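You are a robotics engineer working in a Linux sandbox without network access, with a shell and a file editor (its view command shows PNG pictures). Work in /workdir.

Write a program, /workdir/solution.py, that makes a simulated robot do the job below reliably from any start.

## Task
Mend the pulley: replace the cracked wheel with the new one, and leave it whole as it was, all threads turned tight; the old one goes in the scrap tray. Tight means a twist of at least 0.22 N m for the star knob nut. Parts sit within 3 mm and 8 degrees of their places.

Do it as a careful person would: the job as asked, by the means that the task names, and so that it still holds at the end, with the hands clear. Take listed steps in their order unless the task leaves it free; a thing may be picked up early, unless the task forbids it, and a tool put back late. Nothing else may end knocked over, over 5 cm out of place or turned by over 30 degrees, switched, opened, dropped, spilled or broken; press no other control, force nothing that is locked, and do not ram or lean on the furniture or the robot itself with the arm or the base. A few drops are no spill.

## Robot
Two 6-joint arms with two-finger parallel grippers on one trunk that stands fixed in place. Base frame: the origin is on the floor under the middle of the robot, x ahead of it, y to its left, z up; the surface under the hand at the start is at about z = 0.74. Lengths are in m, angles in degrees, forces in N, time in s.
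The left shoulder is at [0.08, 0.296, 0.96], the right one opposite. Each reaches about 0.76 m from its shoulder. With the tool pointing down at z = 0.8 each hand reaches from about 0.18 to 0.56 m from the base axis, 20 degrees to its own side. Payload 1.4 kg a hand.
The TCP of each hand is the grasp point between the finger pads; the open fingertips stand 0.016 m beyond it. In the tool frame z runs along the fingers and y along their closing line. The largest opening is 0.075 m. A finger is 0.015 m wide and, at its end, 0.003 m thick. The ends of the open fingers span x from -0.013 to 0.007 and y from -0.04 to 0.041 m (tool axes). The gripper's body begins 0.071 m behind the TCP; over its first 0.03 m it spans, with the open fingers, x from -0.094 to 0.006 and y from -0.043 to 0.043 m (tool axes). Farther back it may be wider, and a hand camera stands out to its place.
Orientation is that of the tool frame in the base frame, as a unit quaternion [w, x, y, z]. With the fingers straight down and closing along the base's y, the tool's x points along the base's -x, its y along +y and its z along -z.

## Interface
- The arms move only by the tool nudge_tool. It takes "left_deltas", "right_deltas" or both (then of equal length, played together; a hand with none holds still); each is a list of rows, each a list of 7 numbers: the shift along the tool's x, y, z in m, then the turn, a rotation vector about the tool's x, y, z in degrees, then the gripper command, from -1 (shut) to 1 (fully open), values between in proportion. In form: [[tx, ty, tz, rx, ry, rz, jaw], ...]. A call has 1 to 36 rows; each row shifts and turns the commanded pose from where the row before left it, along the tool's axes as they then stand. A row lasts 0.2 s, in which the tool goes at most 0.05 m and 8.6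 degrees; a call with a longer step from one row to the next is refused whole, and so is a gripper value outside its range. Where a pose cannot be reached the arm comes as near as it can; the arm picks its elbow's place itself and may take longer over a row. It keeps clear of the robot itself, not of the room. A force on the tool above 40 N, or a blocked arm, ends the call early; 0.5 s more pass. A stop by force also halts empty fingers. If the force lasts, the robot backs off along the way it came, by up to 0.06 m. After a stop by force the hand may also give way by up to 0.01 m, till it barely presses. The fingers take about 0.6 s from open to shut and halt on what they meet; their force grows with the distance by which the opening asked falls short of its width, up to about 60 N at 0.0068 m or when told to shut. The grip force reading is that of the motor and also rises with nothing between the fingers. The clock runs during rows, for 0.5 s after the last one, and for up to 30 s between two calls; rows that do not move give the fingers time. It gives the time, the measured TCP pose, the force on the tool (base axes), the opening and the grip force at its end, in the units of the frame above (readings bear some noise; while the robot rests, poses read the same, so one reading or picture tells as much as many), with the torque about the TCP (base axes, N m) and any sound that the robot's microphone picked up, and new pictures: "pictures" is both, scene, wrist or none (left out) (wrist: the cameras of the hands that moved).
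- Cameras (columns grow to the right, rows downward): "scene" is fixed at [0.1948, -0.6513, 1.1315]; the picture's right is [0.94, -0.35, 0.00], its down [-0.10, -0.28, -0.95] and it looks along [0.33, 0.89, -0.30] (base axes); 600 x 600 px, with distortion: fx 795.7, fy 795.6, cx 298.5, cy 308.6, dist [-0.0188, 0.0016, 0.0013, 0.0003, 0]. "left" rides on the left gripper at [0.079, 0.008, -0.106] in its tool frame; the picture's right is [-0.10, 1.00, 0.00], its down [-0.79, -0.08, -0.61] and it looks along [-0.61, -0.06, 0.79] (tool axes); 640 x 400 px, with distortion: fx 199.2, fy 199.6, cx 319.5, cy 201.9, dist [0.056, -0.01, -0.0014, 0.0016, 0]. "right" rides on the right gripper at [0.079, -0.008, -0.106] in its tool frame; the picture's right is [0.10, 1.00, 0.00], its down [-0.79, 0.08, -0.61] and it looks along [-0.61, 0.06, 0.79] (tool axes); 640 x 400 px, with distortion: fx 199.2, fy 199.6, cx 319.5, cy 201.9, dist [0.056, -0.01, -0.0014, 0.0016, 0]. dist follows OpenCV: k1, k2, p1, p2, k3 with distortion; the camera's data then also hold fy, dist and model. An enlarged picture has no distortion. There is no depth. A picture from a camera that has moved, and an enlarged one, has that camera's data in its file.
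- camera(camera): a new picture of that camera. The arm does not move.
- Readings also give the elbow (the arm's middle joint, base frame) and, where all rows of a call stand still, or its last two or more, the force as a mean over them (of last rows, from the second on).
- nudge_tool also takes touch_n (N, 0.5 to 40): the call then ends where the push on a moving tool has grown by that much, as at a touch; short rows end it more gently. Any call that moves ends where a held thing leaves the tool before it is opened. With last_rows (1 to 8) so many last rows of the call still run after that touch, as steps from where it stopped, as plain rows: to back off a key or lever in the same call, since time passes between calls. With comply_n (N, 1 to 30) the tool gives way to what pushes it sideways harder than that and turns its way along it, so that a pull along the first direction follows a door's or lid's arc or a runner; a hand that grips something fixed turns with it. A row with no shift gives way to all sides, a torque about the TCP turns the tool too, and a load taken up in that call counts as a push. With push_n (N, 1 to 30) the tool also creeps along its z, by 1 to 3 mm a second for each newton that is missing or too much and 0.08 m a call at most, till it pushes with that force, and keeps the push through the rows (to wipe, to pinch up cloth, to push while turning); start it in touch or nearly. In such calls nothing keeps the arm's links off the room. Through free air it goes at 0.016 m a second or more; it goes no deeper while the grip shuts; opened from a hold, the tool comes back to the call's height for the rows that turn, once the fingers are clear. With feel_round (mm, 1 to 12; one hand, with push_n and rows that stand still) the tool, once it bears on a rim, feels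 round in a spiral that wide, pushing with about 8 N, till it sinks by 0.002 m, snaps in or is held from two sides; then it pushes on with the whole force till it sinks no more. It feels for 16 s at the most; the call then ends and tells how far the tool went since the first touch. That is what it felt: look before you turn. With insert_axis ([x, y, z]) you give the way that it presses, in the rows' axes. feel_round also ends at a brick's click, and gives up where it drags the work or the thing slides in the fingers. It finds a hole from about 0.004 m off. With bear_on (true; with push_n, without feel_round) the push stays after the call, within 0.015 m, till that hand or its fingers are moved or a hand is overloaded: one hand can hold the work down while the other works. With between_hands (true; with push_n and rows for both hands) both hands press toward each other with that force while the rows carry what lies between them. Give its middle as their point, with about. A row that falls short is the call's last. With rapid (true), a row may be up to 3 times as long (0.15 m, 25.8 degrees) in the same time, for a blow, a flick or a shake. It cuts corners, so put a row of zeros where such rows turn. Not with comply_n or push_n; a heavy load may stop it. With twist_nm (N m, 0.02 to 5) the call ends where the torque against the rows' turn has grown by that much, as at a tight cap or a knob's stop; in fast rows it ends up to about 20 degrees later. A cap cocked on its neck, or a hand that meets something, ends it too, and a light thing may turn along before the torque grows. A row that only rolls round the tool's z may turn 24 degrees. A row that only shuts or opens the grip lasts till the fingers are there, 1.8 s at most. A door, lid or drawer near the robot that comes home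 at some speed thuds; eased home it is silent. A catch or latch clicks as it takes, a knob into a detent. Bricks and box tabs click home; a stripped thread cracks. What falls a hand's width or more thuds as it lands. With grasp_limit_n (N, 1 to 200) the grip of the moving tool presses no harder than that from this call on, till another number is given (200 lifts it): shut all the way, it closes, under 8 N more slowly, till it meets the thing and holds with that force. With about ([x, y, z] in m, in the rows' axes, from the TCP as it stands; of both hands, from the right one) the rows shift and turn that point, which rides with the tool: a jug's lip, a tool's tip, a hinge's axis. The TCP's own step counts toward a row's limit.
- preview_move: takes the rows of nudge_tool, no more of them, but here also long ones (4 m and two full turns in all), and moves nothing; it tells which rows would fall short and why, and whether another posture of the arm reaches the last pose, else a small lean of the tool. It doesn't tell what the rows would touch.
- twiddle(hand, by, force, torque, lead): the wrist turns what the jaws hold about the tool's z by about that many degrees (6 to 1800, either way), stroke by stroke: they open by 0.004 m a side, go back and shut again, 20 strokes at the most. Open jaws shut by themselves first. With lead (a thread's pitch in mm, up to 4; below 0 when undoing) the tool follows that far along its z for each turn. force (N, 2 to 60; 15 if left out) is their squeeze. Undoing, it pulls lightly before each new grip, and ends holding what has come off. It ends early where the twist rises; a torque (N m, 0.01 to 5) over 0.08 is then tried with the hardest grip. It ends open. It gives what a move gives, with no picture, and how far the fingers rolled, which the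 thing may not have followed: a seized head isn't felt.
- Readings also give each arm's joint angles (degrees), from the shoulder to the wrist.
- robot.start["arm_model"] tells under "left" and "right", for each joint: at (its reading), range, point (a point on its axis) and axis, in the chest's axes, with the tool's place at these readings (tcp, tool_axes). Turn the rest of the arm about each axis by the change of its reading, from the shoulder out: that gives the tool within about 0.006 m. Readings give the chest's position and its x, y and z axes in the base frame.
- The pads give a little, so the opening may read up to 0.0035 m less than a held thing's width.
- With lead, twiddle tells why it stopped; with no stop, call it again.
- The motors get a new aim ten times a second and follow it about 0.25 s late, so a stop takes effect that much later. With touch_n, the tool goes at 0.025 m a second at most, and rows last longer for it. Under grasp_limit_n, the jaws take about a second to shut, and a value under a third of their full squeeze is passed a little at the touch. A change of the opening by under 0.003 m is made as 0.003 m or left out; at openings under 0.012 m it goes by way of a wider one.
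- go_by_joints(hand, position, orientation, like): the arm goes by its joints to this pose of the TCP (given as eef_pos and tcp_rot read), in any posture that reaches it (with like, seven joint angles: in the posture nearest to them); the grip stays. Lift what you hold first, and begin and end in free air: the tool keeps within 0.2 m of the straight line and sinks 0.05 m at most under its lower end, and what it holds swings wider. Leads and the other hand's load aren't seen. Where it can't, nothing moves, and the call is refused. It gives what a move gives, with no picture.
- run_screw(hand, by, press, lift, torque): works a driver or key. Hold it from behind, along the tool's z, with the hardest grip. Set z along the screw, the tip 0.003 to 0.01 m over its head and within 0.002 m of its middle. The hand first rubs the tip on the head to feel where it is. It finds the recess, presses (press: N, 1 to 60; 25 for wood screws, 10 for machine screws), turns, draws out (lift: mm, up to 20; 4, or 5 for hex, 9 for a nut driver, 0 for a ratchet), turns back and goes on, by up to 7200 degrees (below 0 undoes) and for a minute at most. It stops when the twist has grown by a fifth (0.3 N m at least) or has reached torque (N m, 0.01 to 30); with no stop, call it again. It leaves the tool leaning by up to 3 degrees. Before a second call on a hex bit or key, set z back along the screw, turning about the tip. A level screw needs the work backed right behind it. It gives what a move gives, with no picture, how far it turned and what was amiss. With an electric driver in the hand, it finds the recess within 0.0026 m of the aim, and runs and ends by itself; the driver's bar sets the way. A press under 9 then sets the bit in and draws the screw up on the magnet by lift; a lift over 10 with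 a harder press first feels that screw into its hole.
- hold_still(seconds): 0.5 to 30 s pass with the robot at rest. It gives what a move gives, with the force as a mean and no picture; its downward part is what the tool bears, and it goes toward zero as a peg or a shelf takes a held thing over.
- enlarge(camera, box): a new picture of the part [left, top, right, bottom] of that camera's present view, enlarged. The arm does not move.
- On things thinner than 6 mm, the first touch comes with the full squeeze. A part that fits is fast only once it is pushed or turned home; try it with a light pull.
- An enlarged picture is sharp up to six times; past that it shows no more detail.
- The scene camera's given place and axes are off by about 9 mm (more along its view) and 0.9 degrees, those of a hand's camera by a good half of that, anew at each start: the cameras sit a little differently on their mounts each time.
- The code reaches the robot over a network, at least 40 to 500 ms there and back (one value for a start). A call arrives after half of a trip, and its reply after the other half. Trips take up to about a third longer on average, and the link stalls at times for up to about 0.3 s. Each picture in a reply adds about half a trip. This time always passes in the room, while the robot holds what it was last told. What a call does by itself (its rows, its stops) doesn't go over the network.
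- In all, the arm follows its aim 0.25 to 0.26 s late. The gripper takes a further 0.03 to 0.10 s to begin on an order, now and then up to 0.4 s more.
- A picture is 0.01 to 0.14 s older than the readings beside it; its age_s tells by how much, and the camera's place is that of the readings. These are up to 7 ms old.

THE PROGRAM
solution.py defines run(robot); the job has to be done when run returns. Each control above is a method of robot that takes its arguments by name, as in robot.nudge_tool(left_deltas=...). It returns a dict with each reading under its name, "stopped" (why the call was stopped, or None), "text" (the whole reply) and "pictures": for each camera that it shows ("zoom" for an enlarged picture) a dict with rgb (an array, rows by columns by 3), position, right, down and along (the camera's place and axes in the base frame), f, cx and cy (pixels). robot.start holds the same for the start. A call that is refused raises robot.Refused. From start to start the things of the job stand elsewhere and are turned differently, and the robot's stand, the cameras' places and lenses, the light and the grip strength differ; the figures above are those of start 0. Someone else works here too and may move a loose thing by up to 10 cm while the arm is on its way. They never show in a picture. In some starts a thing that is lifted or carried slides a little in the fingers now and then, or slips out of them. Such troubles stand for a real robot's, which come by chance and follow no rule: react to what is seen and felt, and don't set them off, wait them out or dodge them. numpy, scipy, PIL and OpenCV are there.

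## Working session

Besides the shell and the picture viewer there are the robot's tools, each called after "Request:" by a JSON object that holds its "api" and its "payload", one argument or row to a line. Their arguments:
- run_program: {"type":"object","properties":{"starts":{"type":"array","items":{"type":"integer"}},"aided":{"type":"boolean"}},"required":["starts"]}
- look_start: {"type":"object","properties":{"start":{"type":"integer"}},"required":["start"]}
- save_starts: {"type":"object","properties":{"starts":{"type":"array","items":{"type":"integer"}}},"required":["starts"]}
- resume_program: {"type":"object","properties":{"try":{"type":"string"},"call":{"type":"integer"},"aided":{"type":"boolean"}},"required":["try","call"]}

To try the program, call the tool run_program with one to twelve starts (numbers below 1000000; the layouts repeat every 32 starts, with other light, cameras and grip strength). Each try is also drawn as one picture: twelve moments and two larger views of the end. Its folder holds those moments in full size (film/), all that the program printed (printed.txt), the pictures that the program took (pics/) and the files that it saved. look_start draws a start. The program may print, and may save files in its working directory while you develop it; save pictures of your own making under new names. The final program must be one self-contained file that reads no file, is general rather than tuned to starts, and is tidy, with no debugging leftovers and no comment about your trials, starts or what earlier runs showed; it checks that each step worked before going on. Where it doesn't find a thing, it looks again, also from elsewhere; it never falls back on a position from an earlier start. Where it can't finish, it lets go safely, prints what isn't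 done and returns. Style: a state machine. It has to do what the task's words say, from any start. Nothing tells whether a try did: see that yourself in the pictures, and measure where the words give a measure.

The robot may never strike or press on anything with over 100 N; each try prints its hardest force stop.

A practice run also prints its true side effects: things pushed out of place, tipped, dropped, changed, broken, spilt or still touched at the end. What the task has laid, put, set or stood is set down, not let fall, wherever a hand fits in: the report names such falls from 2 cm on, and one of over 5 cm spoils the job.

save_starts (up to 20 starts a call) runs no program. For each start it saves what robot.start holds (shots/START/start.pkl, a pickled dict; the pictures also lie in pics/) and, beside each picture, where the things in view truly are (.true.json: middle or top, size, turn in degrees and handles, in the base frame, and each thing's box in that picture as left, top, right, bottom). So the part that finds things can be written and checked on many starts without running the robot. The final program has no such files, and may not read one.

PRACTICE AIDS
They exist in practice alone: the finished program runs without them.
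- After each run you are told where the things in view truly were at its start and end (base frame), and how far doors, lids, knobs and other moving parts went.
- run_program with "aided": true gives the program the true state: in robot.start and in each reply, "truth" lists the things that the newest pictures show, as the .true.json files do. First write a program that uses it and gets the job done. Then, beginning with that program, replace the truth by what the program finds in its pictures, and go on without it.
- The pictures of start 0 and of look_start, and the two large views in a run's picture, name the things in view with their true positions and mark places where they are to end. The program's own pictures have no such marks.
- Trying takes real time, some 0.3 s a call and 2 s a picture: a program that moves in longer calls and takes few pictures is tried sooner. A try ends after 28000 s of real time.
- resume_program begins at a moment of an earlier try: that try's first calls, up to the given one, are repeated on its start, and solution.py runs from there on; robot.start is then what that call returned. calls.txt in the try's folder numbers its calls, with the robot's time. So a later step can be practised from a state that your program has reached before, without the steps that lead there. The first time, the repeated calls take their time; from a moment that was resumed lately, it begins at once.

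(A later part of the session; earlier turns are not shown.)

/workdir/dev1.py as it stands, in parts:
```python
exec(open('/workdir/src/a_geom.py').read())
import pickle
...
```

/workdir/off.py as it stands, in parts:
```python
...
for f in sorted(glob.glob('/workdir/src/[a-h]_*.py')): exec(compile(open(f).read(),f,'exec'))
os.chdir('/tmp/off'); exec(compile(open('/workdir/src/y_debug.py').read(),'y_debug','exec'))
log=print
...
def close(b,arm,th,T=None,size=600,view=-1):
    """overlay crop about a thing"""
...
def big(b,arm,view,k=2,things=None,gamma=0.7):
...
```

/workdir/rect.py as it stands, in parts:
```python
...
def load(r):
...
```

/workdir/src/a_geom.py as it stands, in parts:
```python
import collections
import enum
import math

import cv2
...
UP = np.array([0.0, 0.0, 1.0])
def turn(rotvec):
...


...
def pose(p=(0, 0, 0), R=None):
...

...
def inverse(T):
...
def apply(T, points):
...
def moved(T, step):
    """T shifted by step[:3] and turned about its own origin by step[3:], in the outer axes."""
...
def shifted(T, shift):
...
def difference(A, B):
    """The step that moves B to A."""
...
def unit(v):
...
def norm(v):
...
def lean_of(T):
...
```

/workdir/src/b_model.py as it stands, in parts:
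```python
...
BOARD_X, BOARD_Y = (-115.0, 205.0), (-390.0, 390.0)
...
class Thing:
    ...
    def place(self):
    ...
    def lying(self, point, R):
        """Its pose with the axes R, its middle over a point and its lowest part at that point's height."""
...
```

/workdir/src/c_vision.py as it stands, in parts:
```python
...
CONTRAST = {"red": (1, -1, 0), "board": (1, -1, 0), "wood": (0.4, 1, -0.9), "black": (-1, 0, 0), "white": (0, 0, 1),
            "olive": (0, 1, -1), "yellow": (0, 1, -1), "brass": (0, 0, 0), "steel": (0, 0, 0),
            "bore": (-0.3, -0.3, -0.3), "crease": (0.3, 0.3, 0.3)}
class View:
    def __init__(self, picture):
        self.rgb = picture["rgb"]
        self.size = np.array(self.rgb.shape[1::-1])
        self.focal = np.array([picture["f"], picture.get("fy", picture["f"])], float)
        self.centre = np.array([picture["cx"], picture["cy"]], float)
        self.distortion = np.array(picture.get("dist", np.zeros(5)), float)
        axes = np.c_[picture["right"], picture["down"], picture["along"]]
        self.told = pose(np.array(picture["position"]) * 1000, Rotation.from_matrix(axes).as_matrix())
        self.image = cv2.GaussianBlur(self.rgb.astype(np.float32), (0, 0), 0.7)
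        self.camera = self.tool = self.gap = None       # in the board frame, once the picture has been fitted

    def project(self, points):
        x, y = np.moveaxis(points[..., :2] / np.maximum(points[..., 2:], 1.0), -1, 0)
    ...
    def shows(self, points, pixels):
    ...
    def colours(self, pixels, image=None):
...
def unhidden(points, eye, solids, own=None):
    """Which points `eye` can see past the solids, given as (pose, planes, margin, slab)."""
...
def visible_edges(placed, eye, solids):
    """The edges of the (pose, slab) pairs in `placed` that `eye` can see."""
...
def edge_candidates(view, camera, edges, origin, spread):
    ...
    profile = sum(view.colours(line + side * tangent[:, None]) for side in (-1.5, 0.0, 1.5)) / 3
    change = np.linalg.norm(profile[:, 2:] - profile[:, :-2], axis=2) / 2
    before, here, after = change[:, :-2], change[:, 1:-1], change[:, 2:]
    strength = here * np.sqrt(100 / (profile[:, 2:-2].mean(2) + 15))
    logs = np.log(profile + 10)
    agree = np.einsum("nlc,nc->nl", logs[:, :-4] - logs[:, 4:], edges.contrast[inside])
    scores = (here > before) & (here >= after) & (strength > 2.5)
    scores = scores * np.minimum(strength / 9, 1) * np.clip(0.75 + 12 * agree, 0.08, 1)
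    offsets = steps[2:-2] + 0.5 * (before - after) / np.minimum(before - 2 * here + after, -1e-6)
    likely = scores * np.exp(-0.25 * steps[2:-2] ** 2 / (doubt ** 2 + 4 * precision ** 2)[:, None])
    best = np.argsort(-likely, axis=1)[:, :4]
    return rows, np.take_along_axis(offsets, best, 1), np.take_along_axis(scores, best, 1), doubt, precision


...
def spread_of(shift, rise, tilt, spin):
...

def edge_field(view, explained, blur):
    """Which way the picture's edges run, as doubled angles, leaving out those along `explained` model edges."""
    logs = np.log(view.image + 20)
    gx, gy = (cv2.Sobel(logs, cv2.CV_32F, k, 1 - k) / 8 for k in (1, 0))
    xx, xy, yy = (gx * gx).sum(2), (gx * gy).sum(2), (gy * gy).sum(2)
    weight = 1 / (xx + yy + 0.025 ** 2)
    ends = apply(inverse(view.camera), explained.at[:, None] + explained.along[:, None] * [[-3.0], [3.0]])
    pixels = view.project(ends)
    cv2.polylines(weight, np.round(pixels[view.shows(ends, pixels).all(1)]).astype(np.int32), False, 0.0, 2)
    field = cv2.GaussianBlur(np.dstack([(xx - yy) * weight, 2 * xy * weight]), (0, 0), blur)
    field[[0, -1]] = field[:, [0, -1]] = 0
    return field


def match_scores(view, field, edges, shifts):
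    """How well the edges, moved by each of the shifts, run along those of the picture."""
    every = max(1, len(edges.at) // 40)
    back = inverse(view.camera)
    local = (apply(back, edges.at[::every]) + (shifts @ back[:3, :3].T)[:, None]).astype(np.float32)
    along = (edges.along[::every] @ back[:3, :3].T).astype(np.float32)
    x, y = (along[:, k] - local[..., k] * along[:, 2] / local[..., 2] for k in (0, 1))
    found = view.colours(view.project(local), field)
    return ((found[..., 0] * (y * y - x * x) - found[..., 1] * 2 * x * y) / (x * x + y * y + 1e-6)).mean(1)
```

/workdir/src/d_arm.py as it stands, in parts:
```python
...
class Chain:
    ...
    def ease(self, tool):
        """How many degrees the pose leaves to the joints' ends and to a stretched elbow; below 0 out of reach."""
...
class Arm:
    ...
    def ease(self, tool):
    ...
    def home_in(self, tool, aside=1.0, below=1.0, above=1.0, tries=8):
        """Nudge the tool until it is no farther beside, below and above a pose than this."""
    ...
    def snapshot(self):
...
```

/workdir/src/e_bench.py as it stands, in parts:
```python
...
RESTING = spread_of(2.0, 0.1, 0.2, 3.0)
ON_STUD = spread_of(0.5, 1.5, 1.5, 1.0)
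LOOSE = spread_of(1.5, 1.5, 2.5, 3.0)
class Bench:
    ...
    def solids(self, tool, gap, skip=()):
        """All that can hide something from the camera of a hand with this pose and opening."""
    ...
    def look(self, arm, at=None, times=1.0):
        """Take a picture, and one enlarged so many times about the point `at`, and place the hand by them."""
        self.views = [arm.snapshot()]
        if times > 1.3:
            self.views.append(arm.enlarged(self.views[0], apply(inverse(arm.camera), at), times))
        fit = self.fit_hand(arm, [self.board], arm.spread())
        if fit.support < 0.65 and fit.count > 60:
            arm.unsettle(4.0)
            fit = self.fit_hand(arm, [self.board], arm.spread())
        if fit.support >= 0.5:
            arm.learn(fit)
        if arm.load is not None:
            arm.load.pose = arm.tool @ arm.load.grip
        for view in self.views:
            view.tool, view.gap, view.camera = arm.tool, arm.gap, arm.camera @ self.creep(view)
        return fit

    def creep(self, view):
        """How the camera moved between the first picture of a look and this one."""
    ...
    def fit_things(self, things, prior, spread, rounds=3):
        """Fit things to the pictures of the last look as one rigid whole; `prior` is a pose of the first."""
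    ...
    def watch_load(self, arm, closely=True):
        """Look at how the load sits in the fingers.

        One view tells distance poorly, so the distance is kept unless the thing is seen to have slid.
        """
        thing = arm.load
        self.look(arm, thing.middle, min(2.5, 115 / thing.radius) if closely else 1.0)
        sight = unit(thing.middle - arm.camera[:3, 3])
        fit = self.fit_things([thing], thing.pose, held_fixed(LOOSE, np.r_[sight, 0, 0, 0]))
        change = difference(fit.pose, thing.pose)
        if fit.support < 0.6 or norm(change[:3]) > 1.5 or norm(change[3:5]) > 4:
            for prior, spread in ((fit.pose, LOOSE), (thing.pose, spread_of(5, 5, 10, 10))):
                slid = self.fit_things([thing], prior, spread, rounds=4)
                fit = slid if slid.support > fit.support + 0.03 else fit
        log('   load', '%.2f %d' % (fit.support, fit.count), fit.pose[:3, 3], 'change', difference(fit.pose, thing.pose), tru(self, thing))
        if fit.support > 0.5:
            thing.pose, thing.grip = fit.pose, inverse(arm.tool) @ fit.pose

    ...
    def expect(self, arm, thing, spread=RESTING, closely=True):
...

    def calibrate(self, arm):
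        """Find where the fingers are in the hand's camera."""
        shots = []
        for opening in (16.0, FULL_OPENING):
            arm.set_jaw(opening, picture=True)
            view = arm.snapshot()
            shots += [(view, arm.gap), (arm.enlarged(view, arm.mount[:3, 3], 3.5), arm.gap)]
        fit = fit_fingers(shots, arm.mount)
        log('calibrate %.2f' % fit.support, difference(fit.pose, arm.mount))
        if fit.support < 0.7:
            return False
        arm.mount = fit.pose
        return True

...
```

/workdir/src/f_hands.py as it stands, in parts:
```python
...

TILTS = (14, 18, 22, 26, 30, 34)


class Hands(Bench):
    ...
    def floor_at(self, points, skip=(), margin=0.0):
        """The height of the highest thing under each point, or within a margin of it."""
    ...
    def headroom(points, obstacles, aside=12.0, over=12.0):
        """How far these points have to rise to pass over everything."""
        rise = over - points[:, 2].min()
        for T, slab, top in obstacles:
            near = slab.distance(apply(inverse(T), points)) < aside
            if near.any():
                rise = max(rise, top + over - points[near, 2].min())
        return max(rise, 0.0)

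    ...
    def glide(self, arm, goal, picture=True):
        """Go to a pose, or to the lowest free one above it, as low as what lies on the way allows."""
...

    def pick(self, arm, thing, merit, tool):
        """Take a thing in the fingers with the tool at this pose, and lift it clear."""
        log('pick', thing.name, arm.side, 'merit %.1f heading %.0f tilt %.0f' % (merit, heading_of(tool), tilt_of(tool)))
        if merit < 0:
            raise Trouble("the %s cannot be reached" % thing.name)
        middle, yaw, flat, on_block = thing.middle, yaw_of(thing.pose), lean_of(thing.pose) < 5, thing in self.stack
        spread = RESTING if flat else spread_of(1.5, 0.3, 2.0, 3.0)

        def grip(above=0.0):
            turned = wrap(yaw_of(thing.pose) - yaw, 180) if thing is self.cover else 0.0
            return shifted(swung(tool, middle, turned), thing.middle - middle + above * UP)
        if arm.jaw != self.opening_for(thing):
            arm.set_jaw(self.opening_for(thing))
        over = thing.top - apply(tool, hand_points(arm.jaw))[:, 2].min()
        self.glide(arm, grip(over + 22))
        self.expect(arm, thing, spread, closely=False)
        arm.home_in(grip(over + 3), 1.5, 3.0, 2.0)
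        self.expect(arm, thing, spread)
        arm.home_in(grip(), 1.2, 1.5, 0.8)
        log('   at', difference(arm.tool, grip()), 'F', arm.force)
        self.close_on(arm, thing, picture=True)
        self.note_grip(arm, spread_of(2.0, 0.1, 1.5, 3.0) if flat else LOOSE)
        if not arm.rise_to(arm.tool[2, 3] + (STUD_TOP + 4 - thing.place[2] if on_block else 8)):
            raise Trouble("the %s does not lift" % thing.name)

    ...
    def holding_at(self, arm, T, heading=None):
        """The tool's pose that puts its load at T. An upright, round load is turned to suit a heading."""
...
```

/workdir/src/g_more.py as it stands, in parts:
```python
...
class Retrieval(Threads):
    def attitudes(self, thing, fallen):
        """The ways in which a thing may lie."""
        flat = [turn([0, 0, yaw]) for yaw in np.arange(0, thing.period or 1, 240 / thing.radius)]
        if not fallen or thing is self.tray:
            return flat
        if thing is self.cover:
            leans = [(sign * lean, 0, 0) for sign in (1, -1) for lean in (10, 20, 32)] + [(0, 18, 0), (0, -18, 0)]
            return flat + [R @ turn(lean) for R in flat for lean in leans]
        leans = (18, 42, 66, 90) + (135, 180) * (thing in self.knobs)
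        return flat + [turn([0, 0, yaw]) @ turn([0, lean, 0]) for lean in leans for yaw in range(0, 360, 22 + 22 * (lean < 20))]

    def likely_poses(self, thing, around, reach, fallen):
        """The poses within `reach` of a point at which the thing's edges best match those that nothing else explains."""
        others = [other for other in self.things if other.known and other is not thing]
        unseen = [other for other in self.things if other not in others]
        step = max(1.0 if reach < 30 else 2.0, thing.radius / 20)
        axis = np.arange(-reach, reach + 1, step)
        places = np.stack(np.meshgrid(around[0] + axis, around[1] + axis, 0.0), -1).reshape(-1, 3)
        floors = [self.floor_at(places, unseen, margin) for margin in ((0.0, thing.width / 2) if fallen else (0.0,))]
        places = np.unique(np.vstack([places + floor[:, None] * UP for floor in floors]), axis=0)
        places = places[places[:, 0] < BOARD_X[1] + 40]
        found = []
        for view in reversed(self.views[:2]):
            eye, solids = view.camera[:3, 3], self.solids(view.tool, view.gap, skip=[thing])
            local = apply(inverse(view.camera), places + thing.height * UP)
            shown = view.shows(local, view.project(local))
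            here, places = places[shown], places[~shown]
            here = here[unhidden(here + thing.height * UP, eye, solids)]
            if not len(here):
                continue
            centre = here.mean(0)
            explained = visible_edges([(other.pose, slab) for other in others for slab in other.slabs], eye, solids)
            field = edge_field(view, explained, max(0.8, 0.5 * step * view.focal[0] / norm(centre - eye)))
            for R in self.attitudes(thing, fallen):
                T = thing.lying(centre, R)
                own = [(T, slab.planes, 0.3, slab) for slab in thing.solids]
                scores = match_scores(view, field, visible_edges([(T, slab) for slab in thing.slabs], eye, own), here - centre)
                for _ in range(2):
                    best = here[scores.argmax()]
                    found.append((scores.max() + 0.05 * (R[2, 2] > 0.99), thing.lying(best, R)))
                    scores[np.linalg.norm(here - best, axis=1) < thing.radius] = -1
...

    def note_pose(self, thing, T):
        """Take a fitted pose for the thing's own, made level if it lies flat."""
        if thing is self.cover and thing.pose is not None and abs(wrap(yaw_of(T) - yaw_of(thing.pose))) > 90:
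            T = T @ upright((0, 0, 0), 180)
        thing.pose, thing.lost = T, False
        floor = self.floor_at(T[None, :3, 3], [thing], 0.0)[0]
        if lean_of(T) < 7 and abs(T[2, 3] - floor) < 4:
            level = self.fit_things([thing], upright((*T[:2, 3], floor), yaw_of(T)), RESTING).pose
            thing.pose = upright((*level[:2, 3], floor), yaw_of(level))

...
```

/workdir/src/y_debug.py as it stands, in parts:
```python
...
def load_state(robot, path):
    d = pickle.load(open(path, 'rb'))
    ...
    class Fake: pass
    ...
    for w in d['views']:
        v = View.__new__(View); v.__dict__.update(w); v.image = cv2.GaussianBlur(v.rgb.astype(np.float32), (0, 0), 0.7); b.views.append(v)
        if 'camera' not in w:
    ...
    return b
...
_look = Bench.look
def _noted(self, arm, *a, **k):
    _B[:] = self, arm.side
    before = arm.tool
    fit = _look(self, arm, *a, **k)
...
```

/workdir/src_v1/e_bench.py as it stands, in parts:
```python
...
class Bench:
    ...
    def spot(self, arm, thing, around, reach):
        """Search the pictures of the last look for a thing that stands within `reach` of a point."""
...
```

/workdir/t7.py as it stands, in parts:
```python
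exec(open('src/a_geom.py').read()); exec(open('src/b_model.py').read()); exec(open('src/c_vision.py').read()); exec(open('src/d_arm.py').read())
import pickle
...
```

```bash
cd /workdir
cat > t27.py <<'E'
exec(open('/workdir/off.py').read())
import time
for run,f in (('025_start0','st012_trouble'),('025_start5','st009_trouble'),('025_start0','spot3'),('025_start5','spot3'),('025_start5','spot4')):
    b=load_state(None,'/workdir/runs/%s/%s.pkl'%(run,f))
    out=[]
    for c in ((0,1,-1),(0,0,0)):
        CONTRAST['olive']=c
        b.old_wheel.lost=False
        fit=b.fit_things([b.old_wheel],b.old_wheel.pose,RESTING);out.append('%.2f %d'%(fit.support,fit.count))
    sl=b.old_wheel.slabs; per=[]
    for s in sl:
        if not s.seen: continue
        seen=[x.seen for x in sl]
        for x in sl: x.seen = x is s
        f2=b.fit_things([b.old_wheel],fit.pose,spread_of(.01,.01,.01,.01),rounds=1);per.append('%.2f/%d'%(f2.support,f2.count))
        for x,y in zip(sl,seen): x.seen=y
    print(run,f,out,per)
b=load_state(None,'/workdir/runs/023_start18/st007_STRIP.pkl')
ims=[]
for th in (b.cover,b.washers[0]):
    T0=th.pose;th.lost=True
    f=b.spot(th,b.cover.place,130);th.pose=f.pose;ims.append(big(b,None,0,2,[th]));th.pose=T0;th.lost=False
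cv2.imwrite('/tmp/m.png',np.vstack(ims))
E
python3 t27.py
```

```text
025_start0 st012_trouble ['0.46 572', '0.80 572'] ['0.12/8', '0.79/98', '0.62/120', '0.67/48', '0.95/76', '0.85/82', '0.92/140']
025_start5 st009_trouble ['0.48 568', '0.81 568'] ['0.00/0', '0.85/96', '0.75/126', '0.69/48', '0.75/76', '0.91/82', '0.83/140']
025_start0 spot3 ['0.40 590', '0.75 590'] ['0.00/0', '0.68/94', '0.65/150', '0.48/48', '0.78/76', '0.94/82', '0.87/140']
025_start5 spot3 ['0.40 592', '0.76 592'] ['0.00/0', '0.67/96', '0.73/150', '0.54/48', '0.84/76', '0.82/82', '0.84/140']
025_start5 spot4 ['0.42 586', '0.77 586'] ['0.00/0', '0.80/92', '0.71/148', '0.65/48', '0.84/76', '0.94/82', '0.73/140']
      candidate cover 0.89 596 [45.86 92.82 -2.  ] [-0.01  0.01  1.  ]
      candidate cover 0.69 536 [170.8   33.18  41.06] [0.53 0.14 0.83]
      candidate cover 0.71 536 [172.15  30.86  42.81] [0.54 0.03 0.84]
      candidate cover 0.70 536 [171.01  32.71  40.92] [0.53 0.14 0.83]
      candidate cover 0.89 596 [45.71 92.84 -1.8 ] [-0.01  0.01  1.  ]
      candidate cover 0.98 424 [172.09 132.94  45.43] [ 0.53 -0.01  0.85]
      candidate cover 0.89 596 [45.33 92.96 -1.24] [-0.    0.01  1.  ]
      candidate cover 0.81 536 [171.44 133.71  45.85] [ 0.53 -0.01  0.85]
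      candidate cover 0.98 424 [169.91 131.36  46.75] [ 0.53 -0.01  0.85]
      candidate washer 1 0.82 164 [114.9   77.5   12.37] [0.64 0.02 0.77]
      candidate washer 1 0.81 164 [114.26  57.29  12.95] [0.63 0.01 0.77]
      candidate washer 1 0.83 164 [108.87  55.35  16.82] [ 0.68 -0.02  0.73]
      candidate washer 1 0.74 108 [113.22  42.93  12.89] [0.68 0.   0.73]
      candidate washer 1 1.00 178 [-83.89 150.51 -12.15] [-0.14  0.01  0.99]
      candidate washer 1 0.45 164 [-65.83 120.17  12.56] [0.36 0.9  0.25]
      candidate washer 1 0.62 164 [-18.78 172.68  12.47] [-0.04  0.99  0.13]
      candidate washer 1 0.73 108 [112.3   44.32  13.65] [ 0.68 -0.01  0.73]
      candidate washer 1 0.57 108 [ -5.07 171.85  13.52] [-0.    1.    0.06]
```

View /tmp/m.png

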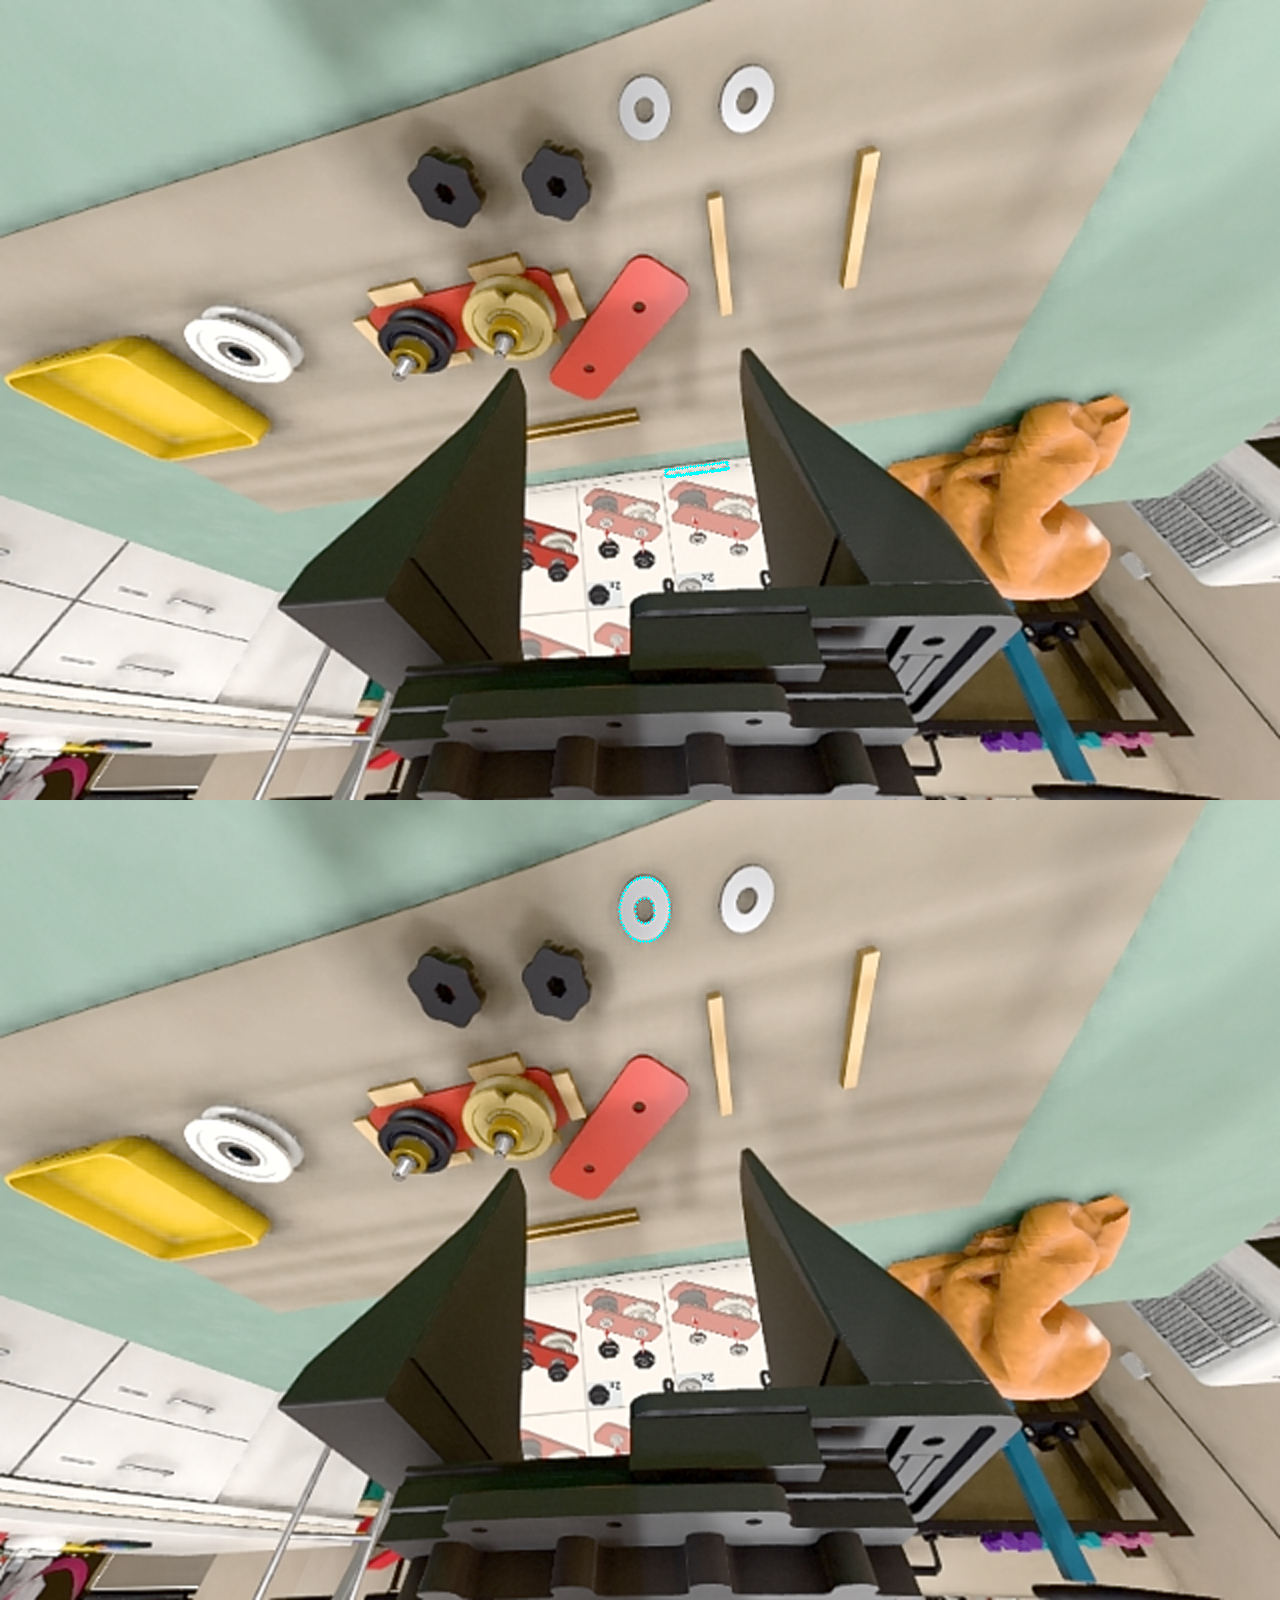

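```bash
cd /workdir && cp -r src src_v2 && python3 - <<'E'
import re
def sub(path, a, b):
    s=open(path).read(); assert s.count(a)==1,(path,a,s.count(a)); open(path,'w').write(s.replace(a,b))
c='src/c_vision.py'
sub(c,'"olive": (0, 1, -1)','"olive": (0, 0, 0)')
sub(c,'''once the picture has been fitted
''','''once the picture has been fitted
        self.unclaimed = None                           # during a search: where no known thing explains an edge
''')
sub(c,'''    offsets = steps[2:-2] + 0.5''','''    if view.unclaimed is not None:
        scores = scores * view.colours(line[:, 2:-2], view.unclaimed)
    offsets = steps[2:-2] + 0.5''')
s=open(c).read()
a=s.index('def edge_field'); b=s.index('def match_scores')
s=s[:a]+'''def unclaimed_part(view, explained, horizon):
    """A mask of the picture without the `explained` model edges and all that lies beyond x = `horizon`."""
    columns, rows = np.meshgrid(*(np.arange(1.5, size, 4) for size in view.size))
    rays = view.rays(np.c_[columns.ravel(), rows.ravel()]) @ view.camera[:3, :3].T
    near = rays[:, 0] * view.camera[2, 3] < (horizon - view.camera[0, 3]) * -rays[:, 2]
    mask = cv2.resize((near & (rays[:, 2] < -0.2)).reshape(rows.shape).astype(np.float32), view.rgb.shape[1::-1])
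    ends = apply(inverse(view.camera), explained.at[:, None] + explained.along[:, None] * [[-3.5], [3.5]])
    pixels = view.project(ends)
    cv2.polylines(mask, np.round(pixels[view.shows(ends, pixels).all(1)]).astype(np.int32), False, 0.0, 2)
    return mask


def edge_field(view, blur):
    """Which way the picture's unclaimed edges run, as doubled angles."""
    logs = np.log(view.image + 20)
    gx, gy = (cv2.Sobel(logs, cv2.CV_32F, k, 1 - k) / 8 for k in (1, 0))
    xx, xy, yy = (gx * gx).sum(2), (gx * gy).sum(2), (gy * gy).sum(2)
    weight = view.unclaimed / (xx + yy + 0.025 ** 2)
    field = cv2.GaussianBlur(np.dstack([(xx - yy) * weight, 2 * xy * weight]), (0, 0), blur)
    field[[0, -1]] = field[:, [0, -1]] = 0
    return field


'''+s[b:]
open(c,'w').write(s)

e='src/e_bench.py'
sub(e,'''        self.views = [arm.snapshot()]
        if times > 1.3:
            self.views.append''','''        if times <= 1.3 and arm.fresh and self.views and self.views[0].rgb is arm.fresh["rgb"] and self.views[0].gap:
            return
        self.views = [arm.snapshot()]
        if times > 1.3:
            self.views.append''')
sub(e,'''arm.camera @ self.creep(view)
        return fit
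''','''arm.camera @ self.creep(view)
        if fit.support < 0.7: log('   (look %.2f %d)' % (fit.support, fit.count))
''')
sub(e,'''        if fit.support < 0.6 or norm(change[:3]) > 1.5 or norm(change[3:5]) > 4:
            for prior, spread in ((fit.pose, LOOSE), (thing.pose, spread_of(5, 5, 10, 10))):
                slid = self.fit_things([thing], prior, spread, rounds=4)
                fit = slid if slid.support > fit.support + 0.03 else fit
''','''        if fit.support < 0.6 or norm(change[:3]) > 1.5 or norm(change[3:5]) > 5:
            if not closely:
                return self.watch_load(arm)
            for prior, spread in ((fit.pose, LOOSE), (thing.pose, spread_of(5, 5, 10, 10))):
                slid = self.fit_things([thing], prior, spread, rounds=4)
                log('      slid? %.2f against %.2f' % (slid.support, fit.support), difference(slid.pose, thing.pose))
                fit = slid if slid.support > fit.support + 0.05 else fit
''')
sub(e,'''    def calibrate(self, arm):''','''    def lying_about(self):
        return [thing for thing in self.things[2:] if thing.known and thing.grip is None and thing not in self.stack]

    def in_sight(self, arm, tool, thing):
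        """Whether the hand's camera sees most of a thing while the tool has this pose."""
        camera, points = tool @ inverse(arm.mount), apply(thing.pose, thing.vertices)
        local = apply(inverse(camera), points)
        seen = self.views[0].shows(local, self.views[0].project(local))
        seen &= unhidden(points, camera[:3, 3], self.solids(tool, arm.gap, skip=[thing, self.board]))
        return seen.mean() > 0.6 and unit(thing.middle - camera[:3, 3])[2] < -0.5

    def take_stock(self, arm, things):
        """See that those of the things that are in sight have not been moved. Gives the others."""
        unseen = [thing for thing in things if not self.in_sight(arm, arm.tool, thing)]
        for thing in things:
            if thing not in unseen:
                self.expect(arm, thing, RESTING if lean_of(thing.pose) < 5 else LYING, closely=False)
        return unseen

    def calibrate(self, arm):''')
sub(e,'''ON_STUD = ''','''LYING = spread_of(1.5, 0.3, 2.0, 3.0)
ON_STUD = ''')

f='src/f_hands.py'
sub(f,'''TILTS = (14, 18, 22, 26, 30, 34)
''','''TILTS = (14, 18, 22, 26, 30, 34)
CRUISE = 30.0           # at this height a hand passes over any loose part
''')
sub(f,'rise = over - points[:, 2].min()','rise = CRUISE - points[:, 2].min()')
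sub(f,'spread = RESTING if flat else spread_of(1.5, 0.3, 2.0, 3.0)','spread = RESTING if flat else LYING')
sub(f,'''        self.expect(arm, thing, spread, closely=False)
        arm.home_in(grip(over + 3)''','''        self.expect(arm, thing, spread, closely=False)
        self.take_stock(arm, self.neighbours(thing, thing.pose))
        arm.home_in(grip(over + 3)''')
sub(f,'''    def pick(self, arm''','''    def neighbours(self, thing, T):
        """The loose things that may have been shoved into the way of a thing with the pose T."""
        return [other for other in self.lying_about() if other is not thing
                and norm(other.place[:2] - T[:2, 3]) < 110 + other.radius + thing.radius]

    def pick(self, arm''')
sub(f,'''        thing = arm.load
        self.glide(arm, self.holding_at(arm, goal, heading))
        self.watch_load(arm, closely=False)
''','''        thing, hover = arm.load, self.holding_at(arm, shifted(goal, max(CRUISE - goal[2, 3], 22) * UP), heading)
        unseen = [other for other in self.neighbours(thing, goal) if not self.in_sight(arm, hover, other)]
        lookouts = [shifted(hover, (x, 0, z)) for z in (40, 80) for x in (0, 50, -50) if unseen]
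        shown = [sum(self.in_sight(arm, tool, other) for other in unseen) * (arm.ease(tool) > 3) for tool in lookouts]
        if any(shown):
            self.glide(arm, lookouts[np.argmax(shown)])
            self.take_stock(arm, unseen)
        self.glide(arm, hover)
        self.watch_load(arm, closely=False)
        self.take_stock(arm, self.neighbours(thing, goal))
''')

g='src/g_more.py'
s=open(g).read()
a=s.index('    def attitudes'); b=s.index('    def note_pose')
s=s[:a]+'''    def attitudes(self, thing, fallen):
        """The ways in which a thing may lie, each with whether it then needs something to lean on."""
        flat = [turn([0, 0, yaw]) for yaw in np.arange(0, thing.period or 1, 240 / thing.radius)]
        ways = [(R, False) for R in flat]
        if fallen and thing is self.cover:
            leans = [(sign * lean, 0, 0) for sign in (1, -1) for lean in (8, 20, 32)] + [(0, 18, 0), (0, -18, 0)]
            ways += [(R @ turn(lean), True) for R in flat for lean in leans]
        elif fallen and thing is not self.tray:
            steady = (45, 90, 180) if thing in self.knobs else (90,)
            ways += [(turn([0, 0, yaw]) @ turn([0, lean, 0]), lean not in steady) for lean in {18, 45, 68, *steady}
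                     for yaw in (range(0, 60, 15) if lean == 180 else range(0, 360, 45 if lean < 20 else 20))]
        return ways

    def likely_poses(self, thing, around, reach, fallen):
        """The poses within `reach` of a point that best match the unclaimed edges, each with whether it leans."""
        unseen = [other for other in self.things if other is thing or not other.known]
        step = max(1.0 if reach < 30 else 2.0, thing.radius / 20)
        axis = np.arange(-reach, reach + 1, step)
        places = np.stack(np.meshgrid(around[0] + axis, around[1] + axis, 0.0), -1).reshape(-1, 3)
        floors = [self.floor_at(places, unseen, margin) for margin in ((0.0, thing.width / 2) if fallen else (0.0,))]
        places = np.unique(np.vstack([places + floor[:, None] * UP for floor in floors]), axis=0)
        found = []
        for view in reversed(self.views[:2]):
            eye = view.camera[:3, 3]
            local = apply(inverse(view.camera), places + thing.height * UP)
            shown = view.shows(local, view.project(local))
            seen, places = places[shown], places[~shown]
            seen = seen[unhidden(seen + thing.height * UP, eye, self.solids(view.tool, view.gap, skip=[thing]))]
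            props = self.floor_at(seen, unseen, thing.radius) > seen[:, 2] + 2
            props |= np.abs(seen[:, 0] - BOARD_X[0]) < thing.radius
            if not len(seen):
                continue
            field = edge_field(view, max(0.8, 0.5 * step * view.focal[0] / norm(seen.mean(0) - eye)))
            cells = np.floor((seen[:, :2] - around[:2]) / 90 + 0.5) @ (1, 100)
            for (R, leans), cell in itertools.product(self.attitudes(thing, fallen), np.unique(cells)):
                here = seen[(cells == cell) & (props | (not leans))]
                if not len(here) or thing.height < 6 and abs(unit(here.mean(0) - eye) @ R[:, 2]) < 0.3:
                    continue
                T = thing.lying(here.mean(0), R)
                own = [(T, slab.planes, 0.3, slab) for slab in thing.solids]
                edges = visible_edges([(T, slab) for slab in thing.slabs], eye, own)
                scores = match_scores(view, field, edges, here - here.mean(0))
                found.append((scores.max() - 0.04 * leans, thing.lying(here[scores.argmax()], R), leans))
        chosen = []
        for _, T, leans in sorted(found, key=lambda match: -match[0]):
            if sum(norm(T[:2, 3] - other[:2, 3]) < 1.5 * thing.radius for other, _ in chosen) < (9 if reach < 30 else 4):
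                chosen.append((T, leans))
        return chosen[:10]

    def spot(self, thing, around, reach, fallen=True):
        """The good fits of a thing to the pictures of the last look within `reach` of a point, the best first."""
        placed = [(other.pose, slab) for other in self.things if other.known and other is not thing for slab in other.slabs]
        for view in self.views:
            explained = visible_edges(placed, view.camera[:3, 3], self.solids(view.tool, view.gap, skip=[thing]))
            view.unclaimed = unclaimed_part(view, explained, BOARD_X[1] + 50)
        fits = []
        for T, leans in self.likely_poses(thing, np.asarray(around), reach, fallen):
            spread = spread_of(3, 2, 8, 8) if leans else spread_of(3, 0.5, 1.5, 8)
            if thing in self.knobs:
                spread[3:, 3:] += 15 ** 2 * np.outer(T[:3, 2], T[:3, 2])
            fit = self.fit_things([thing], T, spread, rounds=4)
            log('      candidate', thing.name, '%.2f %d' % (fit.support, fit.count), fit.pose[:3, 3], fit.pose[:3, 2], leans)
            fit.support -= 0.05 * leans
            if fit.support > 0.52 and fit.count > 30:
                fits.append(fit)
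        for view in self.views:
            view.unclaimed = None
        return sorted(fits, key=lambda fit: -fit.support)

'''+s[b:]
open(g,'w').write(s)
sub('src/a_geom.py','import enum\n','import enum\nimport itertools\n')
y='src/y_debug.py'
s=open(y).read()
s=s[:s.index('    before = arm.tool')]+'''    return _look(self, arm, *a, **k)
Bench.look = _noted
'''
s=s.replace("v = View.__new__(View); ","v = View.__new__(View); v.unclaimed = None; ")
open(y,'w').write(s)
E
cat > t28.py <<'E'
exec(open('/workdir/off.py').read())
import time
log=lambda *a: None
def test(path,names,around=None,fallen=True,reach=130):
    b=load_state(None,'/workdir/runs/'+path+'.pkl')
    for n in names:
        th=[t for t in b.things if t.name==n][0];was=th.lost;th.lost=True
        t=time.time();fs=b.spot(th,th.place if around is None else around,reach,fallen)
        print(path,n,'%.1fs'%(time.time()-t),'was',None if th.pose is None else np.round(th.place));th.lost=was
        for f in fs[:6]: print('    %.2f %d'%(f.support,f.count),np.round(f.pose[:3,3]),'lean %.0f'%lean_of(f.pose))
if __name__=='__main__':
    test('023_start18/st007_STRIP',['cover','knob 1','washer 1'],(20,90))
    test('025_start0/spot1',['scrap tray','new wheel'],(10,-220),False,150)
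    test('025_start0/spot3',['cracked wheel'])
    for k in (6,7,8,9):
        a=pickle.load(open('/workdir/runs/025_start0/spot%d.args'%k,'rb'));print(a[1])
        test('025_start0/spot%d'%k,['knob 1','spacer 1'],a[1])
E
python3 t28.py
```

```text
023_start18/st007_STRIP cover 14.7s was [45. 93.  0.]
    0.89 596 [45. 93. -0.] lean 1
    0.89 596 [45. 93. -0.] lean 1
    0.83 596 [44. 93.  1.] lean 1
    0.80 596 [41. 94.  5.] lean 3
023_start18/st007_STRIP knob 1 5.6s was [-71.  99.   0.]
    0.89 256 [-71.  99.  -0.] lean 1
    0.89 256 [-71.  99.  -0.] lean 1
    0.89 256 [-71.  99.  -0.] lean 1
    0.56 250 [-64.  88.   7.] lean 45
023_start18/st007_STRIP washer 1 2.6s was [-87. 151.   0.]
    0.72 192 [-87. 151.  -0.] lean 1
025_start0/spot1 scrap tray 1.7s was None
    0.94 209 [  10. -290.    1.] lean 0
    0.94 209 [  10. -290.    1.] lean 0
    0.94 209 [  10. -290.    1.] lean 0
    0.94 206 [   8. -290.    0.] lean 2
025_start0/spot1 new wheel 2.2s was None
    0.67 590 [ -20. -165.    0.] lean 3
025_start0/spot3 cracked wheel 6.6s was [  10. -291.    4.]
    0.76 584 [  10. -291.    4.] lean 1
[-130 -150]
025_start0/spot6 knob 1 5.0s was [-71. 100.   0.]
    0.54 256 [ -21. -221.   43.] lean 92
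025_start0/spot6 spacer 1 3.5s was [-79. -11.   0.]
    0.79 56 [  -2. -238.   11.] lean 89
    0.75 158 [ -21. -227.   36.] lean 93
    0.64 156 [-79. -11.  11.] lean 89
    0.63 158 [ -12. -241.   36.] lean 91
    0.62 156 [-85. -21.  11.] lean 91
    0.62 156 [-79. -11.  11.] lean 89
[ -4.85 -40.82  92.05]
025_start0/spot7 knob 1 6.7s was [-71. 100.   0.]
025_start0/spot7 spacer 1 4.9s was [-79. -11.   0.]
    0.87 314 [-80. -11.  -0.] lean 1
    0.55 310 [-79. -21.  10.] lean 91
    0.54 310 [-80. -10.  11.] lean 90
    0.53 314 [-80. -21.  10.] lean 91
[ 20 -80]
025_start0/spot8 knob 1 5.8s was [-71. 100.   0.]
    0.61 216 [ 105. -184.    7.] lean 45
    0.53 292 [   7. -190.   26.] lean 49
025_start0/spot8 spacer 1 4.5s was [-79. -11.   0.]
    0.91 45 [-80. -11.  -0.] lean 0
[20 80]
025_start0/spot9 knob 1 6.2s was [-71. 100.   0.]
025_start0/spot9 spacer 1 4.6s was [-79. -11.   0.]
    0.84 198 [-80. -11.  -0.] lean 0
    0.75 156 [  2. 127.  11.] lean 93
    0.60 156 [  3. 123.  11.] lean 91
    0.54 156 [119.  48.   8.] lean 46
    0.53 156 [-82. -13.  11.] lean 91
```

```bash
cd /workdir && cat > t29.py <<'E'
exec(open('/workdir/off.py').read())
b=load_state(None,'/workdir/runs/025_start0/spot9.pkl')
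k=b.knobs[0];k.lost=True
fs=b.spot(k,(20,80),130)
print([t for t in b.true if 'knob' in t['name']][0])
ims=[]
cands=[b.fit_things([k],k.lying(np.array([-2,124,0.]),turn([0,0,y])@turn([0,90,0])),spread_of(3,.5,8,8),rounds=4) for y in range(0,360,20)]
for y,f in zip(range(0,360,20),cands): print(y,'%.2f'%f.support,end='; ')
f=max(cands,key=lambda f:f.support);print(f.pose)
ims=[close(b,None,k,f.pose,view=v,size=500) for v in (0,1)]
cv2.imwrite('/tmp/m.png',np.vstack([cv2.resize(np.hstack(ims),(1280,640)),big(b,None,1,2,[k])]))
E
python3 t29.py
```

```text
      candidate knob 1 0.46 238 [  0.36 125.07  -0.07] [-0.01  0.03  1.  ] False
      candidate knob 1 0.42 238 [  6.85 135.14   6.92] [-0.43 -0.58  0.7 ] False
      candidate knob 1 0.50 258 [ -1.34 125.27   0.06] [0.01 0.01 1.  ] False
      candidate knob 1 0.44 238 [  0.38 123.48   0.01] [-0.02 -0.02  1.  ] False
      candidate knob 1 0.33 220 [108.89  15.64   7.2 ] [0.72 0.01 0.7 ] False
      candidate knob 1 0.34 198 [ 89.52 -10.05   7.11] [ 0.7  -0.05  0.71] False
      candidate knob 1 0.35 292 [90.99 63.23  7.16] [ 0.72 -0.    0.69] False
      candidate knob 1 0.44 300 [-16.51 113.9    7.08] [0.55 0.42 0.73] False
      candidate knob 1 0.16 268 [90.42 44.35  7.14] [ 0.73 -0.03  0.69] False
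      candidate knob 1 0.24 254 [-87.35  49.59  21.02] [0.01 0.01 1.  ] False
{'name': 'star knob nut', 'centre': [0.503, 0.294, 0.766], 'size': [0.036, 0.036, 0.021], 'yaw': -60.0, 'tilt': 90, 'foot_top_z': [0.741, 0.792]}
0 0.47; 20 0.70; 40 0.71; 60 0.42; 80 0.45; 100 0.44; 120 0.51; 140 0.41; 160 0.43; 180 0.48; 200 0.65; 220 0.65; 240 0.49; 260 0.41; 280 0.42; 300 0.43; 320 0.41; 340 0.42; [[  0.14  -0.49   0.86 -10.92]
 [ -0.17   0.85   0.5  119.02]
 [ -0.97  -0.22   0.04  17.57]
 [  0.     0.     0.     1.  ]]
```

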